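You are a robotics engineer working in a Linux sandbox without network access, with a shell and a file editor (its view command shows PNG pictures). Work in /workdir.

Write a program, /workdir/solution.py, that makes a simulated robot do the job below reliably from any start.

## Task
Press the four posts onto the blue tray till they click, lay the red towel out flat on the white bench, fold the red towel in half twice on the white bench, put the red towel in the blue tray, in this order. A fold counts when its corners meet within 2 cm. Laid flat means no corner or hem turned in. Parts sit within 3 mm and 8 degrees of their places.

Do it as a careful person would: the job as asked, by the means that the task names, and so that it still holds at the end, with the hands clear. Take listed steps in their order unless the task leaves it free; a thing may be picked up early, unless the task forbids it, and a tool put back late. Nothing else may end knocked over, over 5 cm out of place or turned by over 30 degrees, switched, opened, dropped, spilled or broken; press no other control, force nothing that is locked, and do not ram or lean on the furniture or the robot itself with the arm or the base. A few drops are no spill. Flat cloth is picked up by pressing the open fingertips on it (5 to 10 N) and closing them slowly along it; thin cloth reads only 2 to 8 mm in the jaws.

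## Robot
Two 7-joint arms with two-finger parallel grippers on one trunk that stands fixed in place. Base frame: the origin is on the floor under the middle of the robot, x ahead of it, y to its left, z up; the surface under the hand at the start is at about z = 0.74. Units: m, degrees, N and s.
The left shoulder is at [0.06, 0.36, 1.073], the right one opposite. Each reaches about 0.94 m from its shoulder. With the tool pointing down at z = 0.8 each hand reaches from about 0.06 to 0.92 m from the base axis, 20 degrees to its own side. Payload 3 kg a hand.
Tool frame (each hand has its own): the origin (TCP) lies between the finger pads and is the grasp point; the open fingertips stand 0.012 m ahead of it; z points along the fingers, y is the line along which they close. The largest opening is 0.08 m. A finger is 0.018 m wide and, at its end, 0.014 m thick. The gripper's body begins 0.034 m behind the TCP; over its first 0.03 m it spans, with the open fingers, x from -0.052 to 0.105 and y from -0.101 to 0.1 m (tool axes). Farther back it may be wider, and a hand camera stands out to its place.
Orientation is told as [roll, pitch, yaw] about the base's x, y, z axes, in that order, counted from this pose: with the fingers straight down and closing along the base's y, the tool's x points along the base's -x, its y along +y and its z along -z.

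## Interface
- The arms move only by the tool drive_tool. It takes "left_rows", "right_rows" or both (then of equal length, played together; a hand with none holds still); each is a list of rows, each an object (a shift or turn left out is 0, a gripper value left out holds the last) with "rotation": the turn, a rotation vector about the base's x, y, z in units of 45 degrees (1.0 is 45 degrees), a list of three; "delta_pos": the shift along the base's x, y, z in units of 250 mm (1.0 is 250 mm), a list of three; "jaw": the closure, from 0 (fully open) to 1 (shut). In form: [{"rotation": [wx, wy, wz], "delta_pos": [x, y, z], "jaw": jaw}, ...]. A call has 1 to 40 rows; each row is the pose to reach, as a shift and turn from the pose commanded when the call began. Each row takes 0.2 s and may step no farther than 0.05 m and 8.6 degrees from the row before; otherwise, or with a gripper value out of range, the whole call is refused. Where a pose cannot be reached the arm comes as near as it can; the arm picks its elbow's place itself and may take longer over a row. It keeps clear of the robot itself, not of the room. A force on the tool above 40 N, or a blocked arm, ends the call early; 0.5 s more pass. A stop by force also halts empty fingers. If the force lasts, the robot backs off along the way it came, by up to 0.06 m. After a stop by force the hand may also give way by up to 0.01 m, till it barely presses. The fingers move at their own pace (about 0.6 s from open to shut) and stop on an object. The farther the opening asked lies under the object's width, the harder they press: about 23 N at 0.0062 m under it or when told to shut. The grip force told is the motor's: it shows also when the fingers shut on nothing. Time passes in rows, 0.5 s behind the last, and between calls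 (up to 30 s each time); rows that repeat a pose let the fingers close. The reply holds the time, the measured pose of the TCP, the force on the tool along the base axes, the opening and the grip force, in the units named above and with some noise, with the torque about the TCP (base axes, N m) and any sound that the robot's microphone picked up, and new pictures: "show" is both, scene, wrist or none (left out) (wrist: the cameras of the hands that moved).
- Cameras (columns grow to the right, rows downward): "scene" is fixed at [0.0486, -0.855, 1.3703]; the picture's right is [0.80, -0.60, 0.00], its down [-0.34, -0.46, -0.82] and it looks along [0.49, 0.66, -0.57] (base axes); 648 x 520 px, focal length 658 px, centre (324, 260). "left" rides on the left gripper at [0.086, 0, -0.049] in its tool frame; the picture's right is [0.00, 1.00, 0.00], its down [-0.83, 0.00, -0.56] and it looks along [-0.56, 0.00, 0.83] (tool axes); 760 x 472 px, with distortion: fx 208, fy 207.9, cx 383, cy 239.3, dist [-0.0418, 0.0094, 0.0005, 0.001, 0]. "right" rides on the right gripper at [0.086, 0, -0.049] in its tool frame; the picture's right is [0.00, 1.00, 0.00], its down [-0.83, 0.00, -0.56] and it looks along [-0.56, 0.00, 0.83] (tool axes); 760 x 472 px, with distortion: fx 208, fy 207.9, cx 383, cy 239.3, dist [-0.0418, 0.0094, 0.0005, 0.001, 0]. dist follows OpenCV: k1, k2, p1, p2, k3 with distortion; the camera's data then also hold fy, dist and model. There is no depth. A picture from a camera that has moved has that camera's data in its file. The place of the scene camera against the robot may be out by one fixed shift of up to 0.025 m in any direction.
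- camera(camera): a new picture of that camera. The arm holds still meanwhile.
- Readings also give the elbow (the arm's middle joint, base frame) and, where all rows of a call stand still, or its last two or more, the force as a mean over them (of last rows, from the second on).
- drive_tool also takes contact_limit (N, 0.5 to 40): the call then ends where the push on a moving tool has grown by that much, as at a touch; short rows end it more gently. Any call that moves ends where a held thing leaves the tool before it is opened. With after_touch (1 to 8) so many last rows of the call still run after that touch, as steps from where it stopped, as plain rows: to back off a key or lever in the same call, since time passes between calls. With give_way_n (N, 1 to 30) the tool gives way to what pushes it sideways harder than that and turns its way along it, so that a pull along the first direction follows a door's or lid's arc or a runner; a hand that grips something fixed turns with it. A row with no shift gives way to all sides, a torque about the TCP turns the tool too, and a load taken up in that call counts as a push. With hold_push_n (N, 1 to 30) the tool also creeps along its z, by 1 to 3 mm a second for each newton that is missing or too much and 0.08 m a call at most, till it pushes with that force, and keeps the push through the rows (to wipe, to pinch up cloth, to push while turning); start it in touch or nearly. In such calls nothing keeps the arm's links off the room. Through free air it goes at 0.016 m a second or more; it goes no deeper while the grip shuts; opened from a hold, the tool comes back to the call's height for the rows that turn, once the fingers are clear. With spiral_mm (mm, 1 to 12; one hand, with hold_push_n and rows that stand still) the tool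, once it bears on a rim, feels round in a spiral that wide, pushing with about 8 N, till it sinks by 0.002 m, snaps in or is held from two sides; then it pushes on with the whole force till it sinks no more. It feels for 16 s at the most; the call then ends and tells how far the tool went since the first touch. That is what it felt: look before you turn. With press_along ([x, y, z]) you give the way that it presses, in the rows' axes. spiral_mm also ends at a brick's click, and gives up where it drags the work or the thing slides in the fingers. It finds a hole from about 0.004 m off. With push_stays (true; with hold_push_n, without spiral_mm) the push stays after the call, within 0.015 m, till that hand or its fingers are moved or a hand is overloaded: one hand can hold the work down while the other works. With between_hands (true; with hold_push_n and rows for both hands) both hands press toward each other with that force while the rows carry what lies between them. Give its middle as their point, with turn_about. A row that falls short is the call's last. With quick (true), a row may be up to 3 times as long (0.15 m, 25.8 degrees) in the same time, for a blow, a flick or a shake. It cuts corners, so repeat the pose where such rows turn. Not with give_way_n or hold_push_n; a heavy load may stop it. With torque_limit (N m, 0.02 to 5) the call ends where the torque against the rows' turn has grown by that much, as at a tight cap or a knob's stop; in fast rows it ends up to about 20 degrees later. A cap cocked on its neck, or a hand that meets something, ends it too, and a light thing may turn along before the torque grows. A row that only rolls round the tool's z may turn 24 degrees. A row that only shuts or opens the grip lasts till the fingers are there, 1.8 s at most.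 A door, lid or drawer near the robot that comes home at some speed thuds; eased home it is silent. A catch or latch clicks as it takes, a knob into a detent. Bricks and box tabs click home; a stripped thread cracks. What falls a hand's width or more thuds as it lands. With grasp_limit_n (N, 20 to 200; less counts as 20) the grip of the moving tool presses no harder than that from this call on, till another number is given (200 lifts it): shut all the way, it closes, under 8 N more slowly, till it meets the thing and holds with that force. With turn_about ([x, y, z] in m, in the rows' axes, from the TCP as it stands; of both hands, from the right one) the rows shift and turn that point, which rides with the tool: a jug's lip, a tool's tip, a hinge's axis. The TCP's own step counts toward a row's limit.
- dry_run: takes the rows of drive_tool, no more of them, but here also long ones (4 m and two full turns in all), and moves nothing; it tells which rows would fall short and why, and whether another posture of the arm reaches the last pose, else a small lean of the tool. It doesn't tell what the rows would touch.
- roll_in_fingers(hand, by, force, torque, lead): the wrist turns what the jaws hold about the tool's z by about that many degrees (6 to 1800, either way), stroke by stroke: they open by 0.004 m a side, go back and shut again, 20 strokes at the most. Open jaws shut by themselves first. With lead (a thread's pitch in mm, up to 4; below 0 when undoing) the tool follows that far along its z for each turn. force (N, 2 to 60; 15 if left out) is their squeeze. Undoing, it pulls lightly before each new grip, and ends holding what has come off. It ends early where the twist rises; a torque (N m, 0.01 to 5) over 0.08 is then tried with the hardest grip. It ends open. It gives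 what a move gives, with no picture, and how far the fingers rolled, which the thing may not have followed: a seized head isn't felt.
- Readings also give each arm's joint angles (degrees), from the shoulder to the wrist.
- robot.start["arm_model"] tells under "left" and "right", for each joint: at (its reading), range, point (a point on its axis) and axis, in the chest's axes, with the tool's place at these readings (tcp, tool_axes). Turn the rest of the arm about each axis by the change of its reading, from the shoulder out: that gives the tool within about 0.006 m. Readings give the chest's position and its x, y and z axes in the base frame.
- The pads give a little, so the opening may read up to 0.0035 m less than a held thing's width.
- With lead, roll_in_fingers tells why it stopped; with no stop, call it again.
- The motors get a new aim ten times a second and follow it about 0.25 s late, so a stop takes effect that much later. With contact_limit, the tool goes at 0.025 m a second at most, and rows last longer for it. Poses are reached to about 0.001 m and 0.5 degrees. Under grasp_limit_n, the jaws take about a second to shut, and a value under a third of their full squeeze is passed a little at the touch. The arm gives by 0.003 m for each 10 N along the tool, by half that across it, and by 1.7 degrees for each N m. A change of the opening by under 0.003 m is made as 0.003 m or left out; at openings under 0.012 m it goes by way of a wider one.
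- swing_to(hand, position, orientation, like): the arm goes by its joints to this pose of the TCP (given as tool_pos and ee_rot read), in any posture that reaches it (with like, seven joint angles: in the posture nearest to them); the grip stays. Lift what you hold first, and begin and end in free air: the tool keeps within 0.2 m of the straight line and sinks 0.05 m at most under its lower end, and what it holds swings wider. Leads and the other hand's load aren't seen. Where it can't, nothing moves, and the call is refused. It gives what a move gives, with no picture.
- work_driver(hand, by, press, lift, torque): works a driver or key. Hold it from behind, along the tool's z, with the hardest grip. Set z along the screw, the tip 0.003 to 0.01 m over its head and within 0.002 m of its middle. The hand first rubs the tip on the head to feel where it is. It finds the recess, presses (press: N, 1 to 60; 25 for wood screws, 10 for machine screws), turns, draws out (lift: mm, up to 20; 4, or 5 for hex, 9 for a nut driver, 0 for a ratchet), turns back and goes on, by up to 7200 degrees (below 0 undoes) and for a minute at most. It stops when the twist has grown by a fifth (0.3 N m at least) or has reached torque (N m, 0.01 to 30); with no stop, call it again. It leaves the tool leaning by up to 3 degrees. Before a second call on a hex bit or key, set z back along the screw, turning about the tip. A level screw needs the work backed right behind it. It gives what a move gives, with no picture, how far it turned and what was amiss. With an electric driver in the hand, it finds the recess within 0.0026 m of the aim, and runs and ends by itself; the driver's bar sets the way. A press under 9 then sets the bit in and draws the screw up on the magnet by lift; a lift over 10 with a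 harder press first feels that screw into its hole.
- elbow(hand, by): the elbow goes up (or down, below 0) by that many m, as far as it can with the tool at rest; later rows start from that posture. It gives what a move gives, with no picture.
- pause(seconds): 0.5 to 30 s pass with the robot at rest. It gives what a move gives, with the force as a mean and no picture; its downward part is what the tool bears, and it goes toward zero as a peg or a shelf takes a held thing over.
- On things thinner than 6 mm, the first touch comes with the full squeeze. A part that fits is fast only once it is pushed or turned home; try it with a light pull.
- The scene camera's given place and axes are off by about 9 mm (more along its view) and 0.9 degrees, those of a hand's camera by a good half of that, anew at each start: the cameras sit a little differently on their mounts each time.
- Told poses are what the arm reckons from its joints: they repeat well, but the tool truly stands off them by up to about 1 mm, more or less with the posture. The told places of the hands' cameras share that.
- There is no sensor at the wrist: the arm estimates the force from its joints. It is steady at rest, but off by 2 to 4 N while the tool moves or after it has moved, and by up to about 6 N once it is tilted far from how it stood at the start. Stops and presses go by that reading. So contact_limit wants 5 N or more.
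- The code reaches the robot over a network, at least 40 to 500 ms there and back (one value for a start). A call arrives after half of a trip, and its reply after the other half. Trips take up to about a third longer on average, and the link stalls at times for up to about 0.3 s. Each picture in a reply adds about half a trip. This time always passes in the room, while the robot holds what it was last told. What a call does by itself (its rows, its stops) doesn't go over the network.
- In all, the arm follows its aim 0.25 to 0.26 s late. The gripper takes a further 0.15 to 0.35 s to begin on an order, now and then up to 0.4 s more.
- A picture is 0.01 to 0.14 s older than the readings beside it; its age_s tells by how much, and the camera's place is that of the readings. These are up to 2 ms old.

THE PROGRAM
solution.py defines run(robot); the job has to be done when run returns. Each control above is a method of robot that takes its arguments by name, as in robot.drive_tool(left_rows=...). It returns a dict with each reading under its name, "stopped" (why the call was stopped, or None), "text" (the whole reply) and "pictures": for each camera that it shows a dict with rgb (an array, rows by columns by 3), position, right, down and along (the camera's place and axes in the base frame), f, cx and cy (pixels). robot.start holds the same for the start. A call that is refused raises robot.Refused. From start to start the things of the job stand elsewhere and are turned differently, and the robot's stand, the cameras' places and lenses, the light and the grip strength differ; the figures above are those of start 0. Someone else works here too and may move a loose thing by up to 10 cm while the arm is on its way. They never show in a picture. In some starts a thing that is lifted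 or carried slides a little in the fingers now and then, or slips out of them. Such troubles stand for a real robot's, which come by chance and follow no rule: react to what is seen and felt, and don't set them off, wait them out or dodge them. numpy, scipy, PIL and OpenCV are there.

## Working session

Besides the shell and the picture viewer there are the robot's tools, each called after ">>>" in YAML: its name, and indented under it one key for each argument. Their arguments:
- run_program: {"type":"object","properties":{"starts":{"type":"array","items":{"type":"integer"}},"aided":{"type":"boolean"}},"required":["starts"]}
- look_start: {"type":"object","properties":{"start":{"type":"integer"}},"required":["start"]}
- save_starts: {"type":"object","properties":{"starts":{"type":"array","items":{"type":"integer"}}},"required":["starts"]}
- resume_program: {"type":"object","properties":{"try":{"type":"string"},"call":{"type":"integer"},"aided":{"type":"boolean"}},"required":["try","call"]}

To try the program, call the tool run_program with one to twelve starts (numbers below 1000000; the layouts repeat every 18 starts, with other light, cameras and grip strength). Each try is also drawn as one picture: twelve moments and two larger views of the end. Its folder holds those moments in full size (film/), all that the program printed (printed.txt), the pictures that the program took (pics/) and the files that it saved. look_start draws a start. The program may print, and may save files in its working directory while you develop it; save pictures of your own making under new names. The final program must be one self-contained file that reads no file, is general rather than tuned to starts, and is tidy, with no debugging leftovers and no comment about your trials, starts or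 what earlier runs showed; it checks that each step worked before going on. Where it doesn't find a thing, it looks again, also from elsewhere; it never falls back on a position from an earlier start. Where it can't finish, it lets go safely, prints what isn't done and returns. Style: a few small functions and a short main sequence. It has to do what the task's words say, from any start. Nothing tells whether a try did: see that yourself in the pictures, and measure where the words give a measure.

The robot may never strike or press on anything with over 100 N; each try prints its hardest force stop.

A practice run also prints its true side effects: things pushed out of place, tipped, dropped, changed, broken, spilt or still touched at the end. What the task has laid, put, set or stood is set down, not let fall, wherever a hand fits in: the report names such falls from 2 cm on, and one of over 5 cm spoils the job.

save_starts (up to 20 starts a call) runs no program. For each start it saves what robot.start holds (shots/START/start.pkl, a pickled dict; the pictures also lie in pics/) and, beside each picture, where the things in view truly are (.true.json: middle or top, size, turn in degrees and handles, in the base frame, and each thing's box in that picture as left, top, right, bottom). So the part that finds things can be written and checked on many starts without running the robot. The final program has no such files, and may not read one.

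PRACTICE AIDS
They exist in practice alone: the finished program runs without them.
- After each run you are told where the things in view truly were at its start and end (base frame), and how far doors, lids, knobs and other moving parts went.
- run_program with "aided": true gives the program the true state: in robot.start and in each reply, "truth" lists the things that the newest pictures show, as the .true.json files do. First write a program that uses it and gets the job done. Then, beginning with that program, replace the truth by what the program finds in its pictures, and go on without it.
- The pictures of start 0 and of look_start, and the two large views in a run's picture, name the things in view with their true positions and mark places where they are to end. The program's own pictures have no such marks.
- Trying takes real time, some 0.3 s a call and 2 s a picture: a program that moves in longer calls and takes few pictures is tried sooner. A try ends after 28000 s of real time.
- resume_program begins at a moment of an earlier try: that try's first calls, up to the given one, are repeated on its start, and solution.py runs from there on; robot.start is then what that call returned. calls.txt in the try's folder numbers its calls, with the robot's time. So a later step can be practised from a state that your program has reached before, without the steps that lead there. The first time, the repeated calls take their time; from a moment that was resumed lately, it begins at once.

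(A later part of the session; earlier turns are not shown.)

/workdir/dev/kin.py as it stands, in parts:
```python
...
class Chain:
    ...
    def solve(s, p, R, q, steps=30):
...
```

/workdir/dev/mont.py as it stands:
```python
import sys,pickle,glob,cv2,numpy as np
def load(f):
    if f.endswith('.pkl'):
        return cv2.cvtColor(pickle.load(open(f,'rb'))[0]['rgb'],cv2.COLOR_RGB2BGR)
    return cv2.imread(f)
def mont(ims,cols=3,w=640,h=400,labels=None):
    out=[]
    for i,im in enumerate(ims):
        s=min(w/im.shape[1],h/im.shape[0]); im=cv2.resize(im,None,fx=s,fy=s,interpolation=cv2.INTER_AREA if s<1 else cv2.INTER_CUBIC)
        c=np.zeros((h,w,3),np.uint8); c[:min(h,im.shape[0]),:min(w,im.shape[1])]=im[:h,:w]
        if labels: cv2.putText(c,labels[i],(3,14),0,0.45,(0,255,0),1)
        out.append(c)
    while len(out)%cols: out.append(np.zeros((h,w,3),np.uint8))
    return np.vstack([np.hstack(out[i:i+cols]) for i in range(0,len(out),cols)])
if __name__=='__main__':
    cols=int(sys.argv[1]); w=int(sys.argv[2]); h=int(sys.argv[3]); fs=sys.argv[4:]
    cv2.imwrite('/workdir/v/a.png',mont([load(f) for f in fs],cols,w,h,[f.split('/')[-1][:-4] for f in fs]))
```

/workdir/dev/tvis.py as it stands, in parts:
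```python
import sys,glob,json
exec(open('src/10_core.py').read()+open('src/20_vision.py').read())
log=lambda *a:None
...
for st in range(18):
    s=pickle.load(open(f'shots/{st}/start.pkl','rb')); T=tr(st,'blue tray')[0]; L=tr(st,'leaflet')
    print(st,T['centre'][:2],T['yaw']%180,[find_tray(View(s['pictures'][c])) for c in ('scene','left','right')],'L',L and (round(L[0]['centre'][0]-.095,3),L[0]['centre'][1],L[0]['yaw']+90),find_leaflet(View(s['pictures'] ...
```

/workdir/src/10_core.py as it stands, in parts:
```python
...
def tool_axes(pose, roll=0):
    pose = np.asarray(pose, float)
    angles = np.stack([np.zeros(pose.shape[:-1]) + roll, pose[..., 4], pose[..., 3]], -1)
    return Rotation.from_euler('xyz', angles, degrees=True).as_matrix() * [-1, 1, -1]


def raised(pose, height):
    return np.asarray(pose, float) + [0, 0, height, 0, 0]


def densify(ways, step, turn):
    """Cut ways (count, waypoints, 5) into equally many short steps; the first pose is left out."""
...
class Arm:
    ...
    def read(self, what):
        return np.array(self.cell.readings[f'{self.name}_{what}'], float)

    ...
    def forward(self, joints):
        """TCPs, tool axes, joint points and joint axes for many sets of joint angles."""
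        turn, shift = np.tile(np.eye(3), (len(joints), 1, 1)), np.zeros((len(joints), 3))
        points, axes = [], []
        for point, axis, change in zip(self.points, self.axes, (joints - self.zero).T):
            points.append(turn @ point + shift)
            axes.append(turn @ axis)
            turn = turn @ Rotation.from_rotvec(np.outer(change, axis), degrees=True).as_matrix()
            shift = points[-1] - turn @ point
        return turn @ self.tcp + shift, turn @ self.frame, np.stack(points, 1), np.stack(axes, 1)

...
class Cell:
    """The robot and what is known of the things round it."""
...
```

```bash
cd /workdir && grep -v -e '  t ' -e choose -e kept runs/005_start1/log.txt | cut -c1-260 | tail -40;  grep -v -e '  t ' -e choose -e kept runs/005_start3/log.txt | cut -c1-260 | tail -30
```

```text
   6 tray [0.6342, -0.2279, 268.1091] leaflet [0.8326, -0.1858, 2.5353]
  47 calibrated [-0.0014, -0.0017, 0.0067, -0.0011, 0.004, -0.0023, -0.0038, 0.0011, 0.0146, -0.0109, 0.0015, -0.0029] [9, 9, 9, 6] [[0.6222, 0.0646, 139.9086], [0.4, -0.0571, 259.7606], [0.4905, 0.0004, 46.0811], [0.7496, 0.0739, 319.5891]]
  53 tray [0.6299, -0.2269, 268.4755] leaflet [0.824, -0.1851, 2.5512]
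  64 hover [0.4, -0.0571, 259.7606] 0.0047 [0.3988, -0.0616, 80.1789] 0.0353
  80 held [-0.0045, -0.0012] 0.0216 0.0203
  80 pin None [0.7876, -0.1163]
 103 tray [0.6294, -0.2256, 268.4254] leaflet [0.8262, -0.1864, 0.0655]
 110 posts [[0.4364, 0.0882, 30.2005], [0.6217, 0.065, 139.0291], [0.49, 0.0006, 47.2615], [0.7485, 0.0743, 319.1049]]
 115 hover [0.49, 0.0006, 47.2615] 0.0446 [0.4573, -0.0296, 46.3293] 0.0042
 123 posts [[0.4266, -0.0528, 45.465], [0.4369, 0.088, 30.0158], [0.6224, 0.0649, 139.3526], [0.7487, 0.0738, 319.0327]]
 127 hover [0.4369, 0.088, 30.0158] 0.0009 [0.4377, 0.0875, 29.7695] 0.0349
 145 held [-0.0041, -0.0011] 0.0221 0.0209
 145 pin None [0.7872, -0.1152]
 166 tray [0.6313, -0.2261, 268.6456] leaflet [0.828, -0.1866, 0.7438]
 173 posts [[0.4268, -0.0523, 45.7665], [0.4343, 0.0488, 47.7899], [0.6221, 0.065, 139.3003], [0.748, 0.0742, 318.6785]]
 178 hover [0.4343, 0.0488, 47.7899] 0.0011 [0.4354, 0.0486, 47.1702] 0.0085
 194 held [-0.0046, -0.0015] 0.0216 0.0203
 194 pin None [0.7887, -0.1151]
 214 tray [0.6301, -0.2259, 268.677] leaflet [0.8274, -0.1865, 0.331]
 219 posts [[0.4268, -0.0524, 45.5554], [0.6223, 0.065, 138.9135], [0.4355, 0.0501, 67.1505], [0.749, 0.0754, 321.3575]]
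 225 hover [0.4355, 0.0501, 67.1505] 0.001 [0.4365, 0.0501, 67.3017] 0.0116
 242 held [-0.0054, -0.001] 0.0219 0.0205
 242 pin None [0.7874, -0.1148]
 262 tray [0.6301, -0.2269, 268.6117] leaflet [0.8276, -0.1867, -0.0029]
 267 posts [[0.4268, -0.0522, 45.9117], [0.4332, 0.0506, 66.649], [0.6218, 0.0648, 139.2878], [0.7483, 0.0753, 321.8257]]
 272 hover [0.4268, -0.0522, 45.9117] 0.0011 [0.4272, -0.0532, 45.3486] 0.0102
 295 held [-0.0055, 0.0001] 0.0221 0.0204
 295 pin None [0.7875, -0.116]
 295 Traceback (most recent call last):
  File "solution.py", line 731, in run
    fit_posts(cell)
    ~~~~~~~~~^^^^^^
  File "solution.py", line 719, in fit_posts
    lay_post_down(cell, cell.right, grip, post[2])
    ~~~~~~~~~~~~~^^^^^^^^^^^^^^^^^^^^^^^^^^^^^^^^^
  File "solution.py", line 629, in lay_post_down
    raise Unfinished('there is no room to lay a post down')
<run_path>.Unfinished: there is no room to lay a post down

  91 hover [0.4863, -0.1097, 97.1194] 0.1376 [0.6156, -0.0625, 122.8877] 0.0699
  96 posts [[0.5095, 0.0575, 246.1943], [0.4493, -0.0389, 346.2855], [0.4863, -0.1099, 97.0867], [0.6147, -0.0631, 122.7296]]
 101 hover [0.4863, -0.1099, 97.0867] 0.1374 [0.6154, -0.0629, 122.8388] 0.0543
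 106 posts [[0.5092, 0.0576, 246.265], [0.449, -0.0388, 346.3029], [0.6145, -0.063, 123.417], [0.4862, -0.1098, 97.2855]]
 110 hover [0.4862, -0.1098, 97.2855] 0.1373 [0.6153, -0.0633, 122.7168] 0.0399
 115 posts [[0.5093, 0.0571, 246.1889], [0.4491, -0.0392, 346.21], [0.486, -0.1102, 97.0243], [0.6145, -0.0634, 122.8371]]
 120 hover [0.486, -0.1102, 97.0243] 0.1357 [0.6138, -0.0644, 121.4455] 0.0493
 124 posts [[0.5092, 0.0574, 246.4687], [0.4859, -0.1099, 97.1896], [0.4489, -0.0389, 346.3359], [0.6144, -0.063, 122.5672]]
 129 hover [0.4859, -0.1099, 97.1896] 0.1387 [0.6163, -0.0625, 123.3231] 0.0445
 134 posts [[0.5092, 0.0575, 246.5211], [0.486, -0.1099, 97.0506], [0.4488, -0.0389, 346.1728], [0.6145, -0.0631, 122.8606]]
 139 hover [0.486, -0.1099, 97.0506] 0.1382 [0.6158, -0.0623, 123.3343] 0.0521
 143 posts [[0.5094, 0.0573, 246.4998], [0.6146, -0.0632, 122.6364], [0.4862, -0.11, 97.1698], [0.4492, -0.039, 346.3139]]
 150 hover [0.4862, -0.11, 97.1698] 0.1376 [0.6155, -0.0629, 122.9239] 0.0239
 155 posts [[0.5092, 0.0574, 246.4274], [0.4861, -0.1099, 97.0951], [0.6145, -0.0631, 122.762], [0.449, -0.039, 346.0273]]
 160 hover [0.4861, -0.1099, 97.0951] 0.1379 [0.6156, -0.0628, 123.1934] 0.0246
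 165 posts [[0.5093, 0.0574, 246.3514], [0.6147, -0.0631, 122.5424], [0.4861, -0.1099, 96.9467], [0.4489, -0.0389, 346.0485]]
 170 hover [0.4861, -0.1099, 96.9467] 0.138 [0.6158, -0.0627, 122.9977] 0.0605
 174 posts [[0.5092, 0.0573, 246.3001], [0.449, -0.039, 346.2062], [0.486, -0.11, 97.0356], [0.6145, -0.0631, 122.8663]]
 179 hover [0.486, -0.11, 97.0356] 0.1387 [0.6161, -0.0618, 123.7077] 0.0506
 184 posts [[0.5093, 0.0574, 246.2743], [0.4491, -0.039, 346.1542], [0.6147, -0.063, 122.9712], [0.4862, -0.1098, 97.1863]]
 190 hover [0.4862, -0.1098, 97.1863] 0.1378 [0.6156, -0.0625, 123.1114] 0.0521
 195 posts [[0.5091, 0.0569, 246.2397], [0.486, -0.1102, 96.8776], [0.4489, -0.0393, 346.1163], [0.6145, -0.0635, 122.6133]]
 195 Traceback (most recent call last):
  File "solution.py", line 731, in run
    fit_posts(cell)
    ~~~~~~~~~^^^^^^
  File "solution.py", line 724, in fit_posts
    raise Unfinished(f'{4 - len(cell.fitted)} of the posts could not be fitted')
<run_path>.Unfinished: 4 of the posts could not be fitted
```

```bash
cd /workdir && ls runs/005_start3/*.pkl | head -20 | tr '\n' ' '; python3 dev/mont.py 3 640 400 runs/005_start0/p011* runs/005_start0/p012* runs/005_start0/p015* runs/005_start0/p016* runs/005_start1/p011* runs/005_start1/p012* runs/005_start3/p011* runs/005_start3/p014* runs/005_start3/p015*
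```

```text
runs/005_start3/p001_right.pkl runs/005_start3/p002_left.pkl runs/005_start3/p003_left.pkl runs/005_start3/p004_left.pkl runs/005_start3/p005_left.pkl runs/005_start3/p006_right.pkl runs/005_start3/p007_right.pkl runs/005_start3/p008_right.pkl runs/005_start3/p009_right.pkl runs/005_start3/p010_right.pkl runs/005_start3/p011_right.pkl runs/005_start3/p012_right.pkl runs/005_start3/p013_right.pkl runs/005_start3/p014_right.pkl runs/005_start3/p015_right.pkl runs/005_start3/p016_right.pkl runs/005_start3/p017_right.pkl runs/005_start3/p018_right.pkl runs/005_start3/p019_right.pkl runs/005_start3/p020_right.pkl 
```

View /workdir/v/a.png

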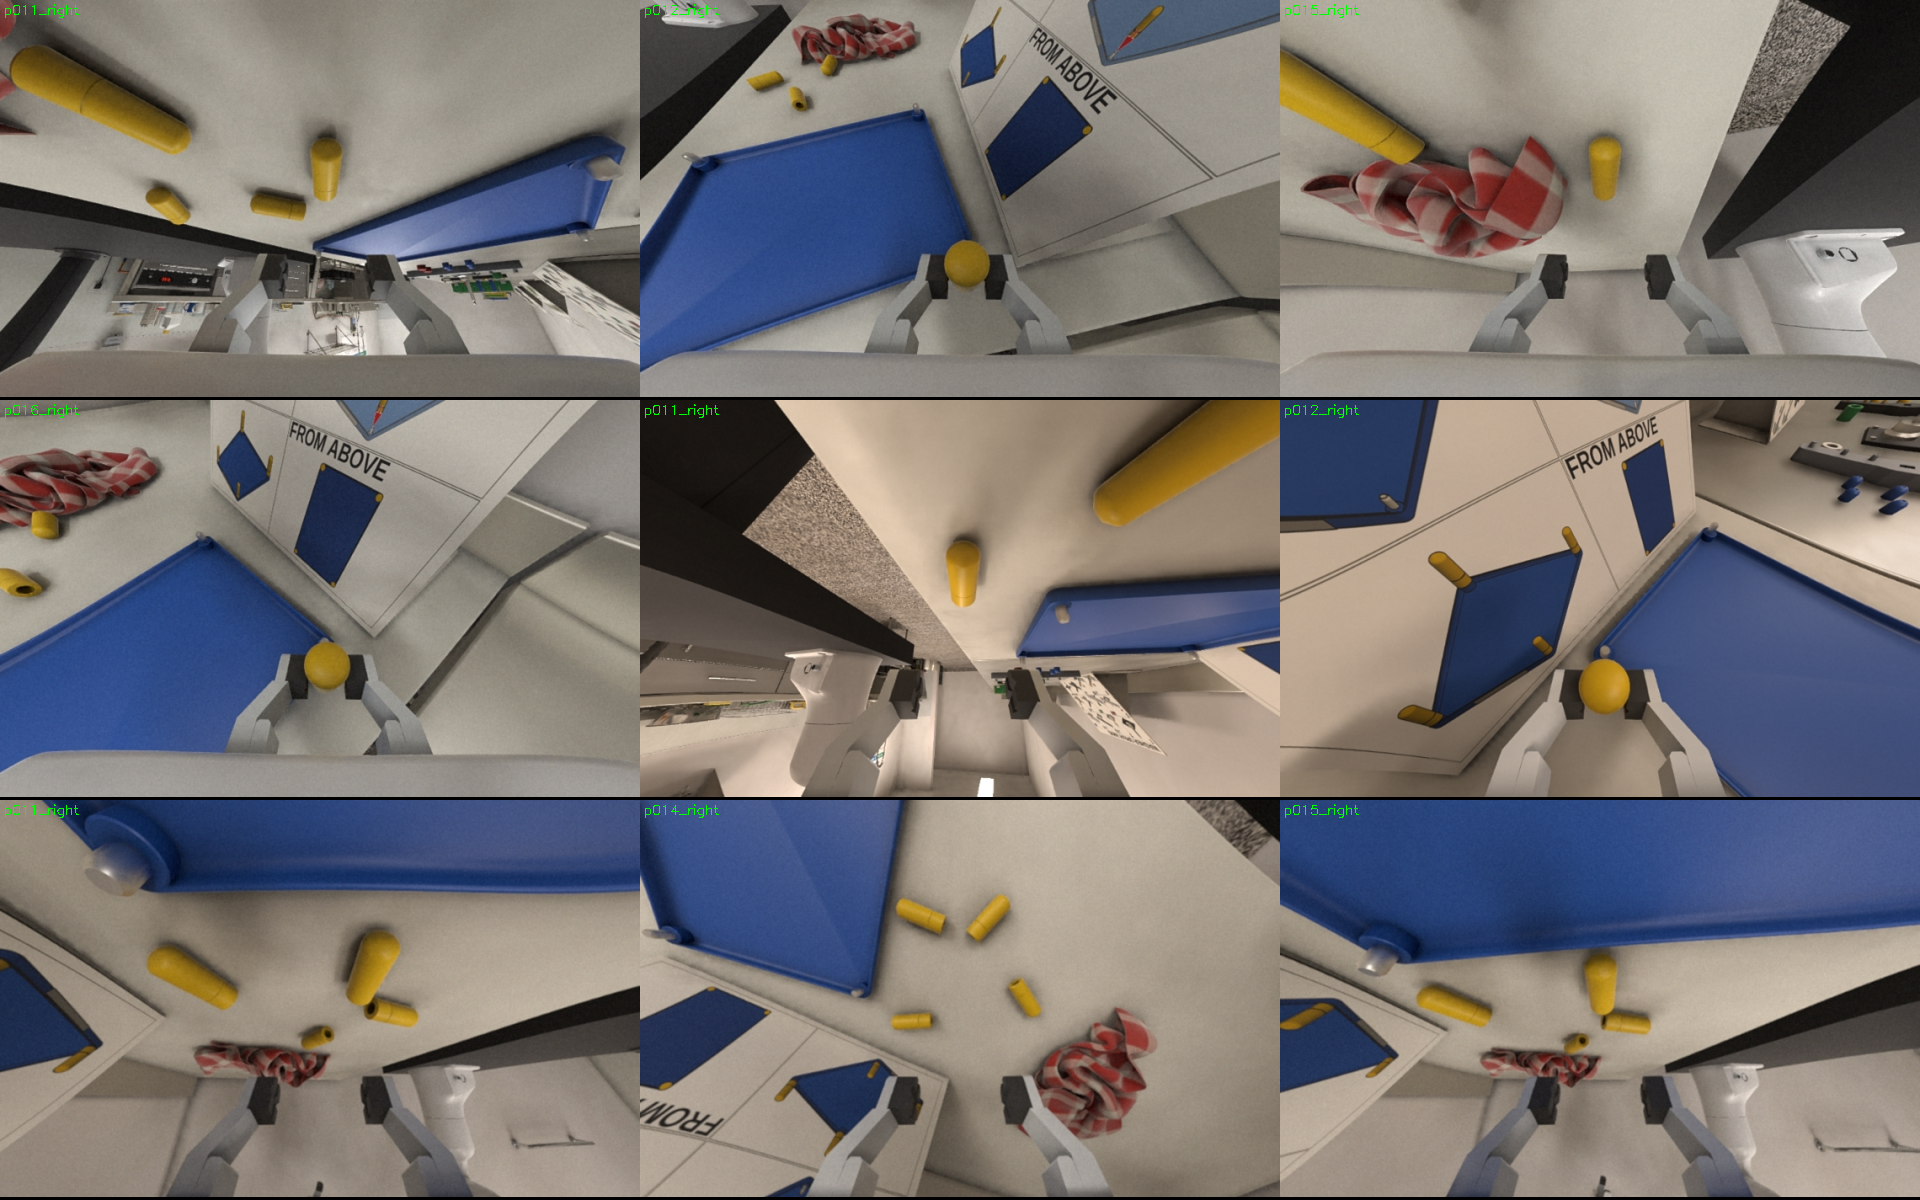

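```bash
cd /workdir && head -c 1500 runs/005_start0/calls.txt; echo; ls -la runs/005_start0 | head; python3 - <<'EOF'
import pickle,numpy as np
s=pickle.load(open('shots/0/start.pkl','rb'))
for h in ('left','right'):
    m=s['arm_model'][h]; print(h,m['range']); print(np.round(m['point'],3).tolist()); print(np.round(m['axis'],2).tolist())
EOF
```

```text
1 2.6 s drive_tool
2 4.3 s drive_tool
3 4.5 s camera
4 6.3 s drive_tool
5 8.6 s drive_tool
6 8.8 s camera
7 11.6 s drive_tool
8 11.8 s camera
9 16.3 s drive_tool
10 16.5 s camera
11 19.5 s drive_tool
12 19.6 s camera
13 22.9 s drive_tool
14 24.8 s drive_tool
15 25.0 s camera
16 27.9 s drive_tool
17 28.1 s camera
18 32.6 s drive_tool
19 32.8 s camera
20 35.7 s drive_tool
21 35.9 s camera
22 40.9 s drive_tool
23 41.1 s camera
24 46.3 s drive_tool
25 49.2 s drive_tool
26 49.4 s camera
27 50.5 s drive_tool
28 52.3 s drive_tool
29 54.3 s drive_tool
30 55.6 s drive_tool
31 61.0 s drive_tool
32 65.7 s drive_tool
33 67.2 s drive_tool
34 67.4 s camera
35 73.4 s drive_tool
36 75.3 s drive_tool
37 77.0 s drive_tool
38 79.0 s drive_tool
39 80.0 s drive_tool
40 84.5 s drive_tool
41 84.7 s camera
42 87.6 s drive_tool
43 87.8 s camera
44 91.7 s drive_tool
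45 91.9 s camera
46 93.0 s drive_tool
47 94.8 s drive_tool
48 96.2 s drive_tool
49 97.5 s drive_tool
50 103.0 s drive_tool
51 105.5 s drive_tool
52 105.7 s camera

total 18220
drwxr-xr-x  4 agent agent    4096 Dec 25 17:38 .
drwxr-xr-x 16 agent agent    4096 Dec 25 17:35 ..
-rw-r--r--  1 agent agent    1016 Jan  1  1970 calls.txt
drwxr-xr-x  2 agent agent    4096 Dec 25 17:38 film
-rw-r--r--  1 agent agent 1279791 Jan  1  1970 film.png
-rw-r--r--  1 agent agent    9535 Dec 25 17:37 log.txt
-rw-r--r--  1 agent agent 1078151 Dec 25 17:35 p001_right.pkl
-rw-r--r--  1 agent agent 1078522 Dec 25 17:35 p002_left.pkl
-rw-r--r--  1 agent agent 1078643 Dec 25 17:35 p003_left.pkl
left [[-164.0, 164.0], [-99.0, 99.0], [-164.0, 164.0], [6.0, 174.0], [-164.0, 164.0], [-33.0, 179.0], [-209.0, 119.0]]
[[0.06, 0.36, 0.0], [0.06, 0.36, 0.0], [0.074, 0.353, 0.316], [0.145, 0.31, 0.311], [0.449, 0.129, 0.141], [0.449, 0.129, 0.141], [0.524, 0.084, 0.034]]
[[0.0, 0.0, -1.0], [0.45, 0.89, 0.0], [-0.05, 0.02, -1.0], [0.51, 0.86, -0.0], [-0.68, 0.41, 0.61], [0.51, 0.86, -0.0], [0.0, 0.0, 1.0]]
right [[-164.0, 164.0], [-99.0, 99.0], [-164.0, 164.0], [6.0, 174.0], [-164.0, 164.0], [-33.0, 179.0], [-209.0, 119.0]]
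[[0.06, -0.36, 0.0], [0.06, -0.36, 0.0], [-0.051, -0.362, 0.296], [0.026, -0.354, 0.325], [0.393, -0.322, 0.189], [0.393, -0.322, 0.189], [0.481, -0.315, 0.082]]
[[0.0, 0.0, 1.0], [-0.02, 1.0, 0.0], [-0.35, -0.01, 0.94], [-0.1, 0.99, -0.03], [0.84, 0.07, -0.53], [-0.08, 1.0, 0.0], [0.0, 0.0, -1.0]]
```

```bash
cd /workdir && cat > dev/fitik.py <<'EOF'
import re,pickle,ast,sys
exec(open('src/10_core.py').read())
log=lambda *a:None
np.set_printoptions(precision=2,suppress=True,linewidth=200)
class R: pass
data=[]
for st in (0,1,3):
    r=R(); r.start=pickle.load(open(f'shots/{st}/start.pkl','rb')); c=Cell(r)
    last={a.name:(a.pose,a.read('joint angles')) for a in (c.left,c.right)}
    for l in open(f'runs/005_start{st}/log.txt'):
        m=re.search(r' t [\d.]+ (left|right) (\[.*?\]) F .* q (\[.*\])',l)
        if not m: continue
        h=m[1]; p=np.array(eval(m[2])); q=np.array(eval(m[3])); p0,q0=last[h]; last[h]=(p,q)
        d=np.linalg.norm(p[:3]-p0[:3])
        if d<.03 and abs(p[3]-p0[3])<5: continue
        H=1.05 if p[2]>1.07 else 1.0 if p[2]>1.04 else .88
        if np.linalg.norm(p[:2]-p0[:2])<.02: way=[p0,p]
        elif p[2]<.9 and p0[2]>.88: way=[p0,raised(p,max(0,H-p[2])),p]
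        else: way=[p0,raised(p0,max(0,H-p0[2])),raised(p,max(0,H-p[2])),p]
        data.append((getattr(c,h),q0,densify(np.array([way]),.044,8)[0],q,st))
data=[d for i,d in enumerate(data) if d[4]!=3 or i%3==0]
print(len(data))
def sim(arm,q,path,W,k,rest,lam=1e-4):
    q=q[None].copy()
    for pose in np.vstack([path,path[-1:],path[-1:]]):
        wanted=tool_axes(pose[None])
        for it in range(2):
            tcp,frame,points,axes=arm.forward(q)
            e=np.r_[pose[:3]-tcp[0],.25*Rotation.from_matrix(wanted@frame.swapaxes(1,2)).as_rotvec()[0]]
            J=np.concatenate([np.cross(axes,tcp[:,None]-points),.25*axes],2)[0].T
            pull=k*np.radians(rest-q[0])
            dq=pull+W*(J.T@np.linalg.solve((J*W)@J.T+lam*np.eye(6),e-J@pull))
            q=np.clip(q+np.degrees(dq),arm.low-7,arm.high+7)
    return q[0]
if __name__=='__main__':
    rest=np.array([0,0,0,120,0,60,-45.])
    for name,W,k in (('minnorm',np.ones(7),np.zeros(7)),('k3',np.ones(7),np.eye(7)[2]*.02),('kall.01',np.ones(7),np.ones(7)*.01),('kall.03',np.ones(7),np.ones(7)*.03)):
        E=np.array([sim(a,q0,p,W,k,rest)-q for a,q0,p,q,st in data])
        print(name,np.abs(E).mean(0),np.percentile(np.abs(E).max(1),[50,75,90,100]))
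        if name=='minnorm':
            for e,d in zip(E,data):
                if np.abs(e).max()>3: print('   ',d[0].name,d[1],d[3],len(d[2]),e.round())
EOF
time python3 dev/fitik.py
```

```text
100
minnorm [2.62 1.25 2.73 0.39 1.51 0.87 1.22] [  1.27   2.37   4.91 120.19]
    right [-10.  57. -30.  83.  76.  98.  36.] [ 63.   3.  -8. 156.  52.   2. -56.] 26 [ 7.  0. -6. -1.  1.  0.  0.]
    right [  8.   9.  18. 132.   5.  53.  23.] [ -3.  31.  60. 153.  43. -21. -71.] 13 [ -3.   4.   5.  -2.  12.  -3. -13.]
    right [ -2.  30.  58. 153.  42. -20. -70.] [-141.  -38.  119.  116.   64.   88.   25.] 24 [ 120.   58. -113.    3.  -27.  -22.   15.]
    right [-141.  -38.  119.  116.   64.   88.   25.] [-159.  -61.  120.  112.  116.   99.   41.] 9 [-5.  7.  8. -1. -7. -7. -2.]
    right [  41.   22.    5.  128.  -20.   56. -198.] [ 72.  80. -60.  79.  -5.  43. -79.] 24 [ 1.  2. -3.  1.  5. -0. -3.]
    right [ 97.  37. -36. 126.  76.   3. -34.] [ 140.   34. -130.  135.   26.   85.   -5.] 15 [ 5. -3. -3.  0. -3. -2.  3.]
    right [ 59.  27. -10. 126.  99.   2. -94.] [ 59.  54. -36.  65.  29.  84.  -5.] 9 [-2. -1.  5.  0. -3. -1.  2.]
    right [ 81.  31. -23. 133.  36.  -6.  -2.] [ 71.  68. -56.  95. -40.  18. -63.] 23 [-2. -2.  3. -0. -7.  1.  5.]
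    right [ 71.  68. -56.  95. -40.  18. -63.] [ 24.  38.  33. 132.  54. -24. -58.] 23 [-4.  3.  6. -1.  5. -3. -7.]
    right [ 32.  29.  26. 134.  62. -16. -60.] [ 71. -31. -47. 136. -14.  80.  35.] 15 [ 8. -5. -6. -0. -5.  2.  5.]
    right [ 37.  27.  20. 137.  49. -14. -46.] [ 67.  64. -51.  94. -50.  21. -57.] 22 [ 1.  2. -2.  1.  3. -2. -2.]
    right [ 67.  64. -51.  94. -50.  21. -57.] [  42.   32.   12.  122.  108.    1. -124.] 21 [-3.  1.  3. -0. -0. -1. -1.]
    right [  39.   25.   16.  130.   86.    0. -102.] [ 24. -20.  -5. 136.   3.  78.  18.] 17 [ 3. -0. -3.  0. -1. -0.  1.]
    right [ 17.  27.  26. 141.  -9. -10. -20.] [-110.   30.  134.  136.  -14.   80.   34.] 17 [-3. -1.  3.  0.  2. -1. -1.]
    right [-110.   30.  134.  136.  -14.   80.   34.] [-115.  -41.  138.   93.   42.   70.   38.] 10 [ 3. -2. -3.  0.  3.  1. -1.]
    right [-115.  -41.  138.   93.   42.   70.   38.] [ -98.  -22.  148.  139.  119.    9. -109.] 13 [-16.   2.  15.  -2.   6.  -5. -10.]
    right [ -98.  -22.  148.  139.  119.    9. -109.] [ -90.  -32.  140.  137.  127.   18. -111.] 1 [-7.  2.  6. -1.  2. -4. -5.]
    right [ -90.  -24.  140.  140.  117.   11. -104.] [-133.  -48.  133.  100.  111.   69.   57.] 26 [-3.  2.  5.  0. -3. -3. -1.]
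k3 [4.34 1.8  4.77 0.52 2.99 1.42 2.28] [  2.46   5.11   9.57 125.9 ]
kall.01 [5.25 1.98 5.75 0.62 4.07 1.71 2.98] [  2.77   8.35  14.51 123.92]
kall.03 [ 9.9   3.09 10.74  1.15  8.62  2.97  6.52] [  7.4   16.19  32.55 128.57]
real	0m3.329s
user	0m3.220s
sys	0m0.118s
```

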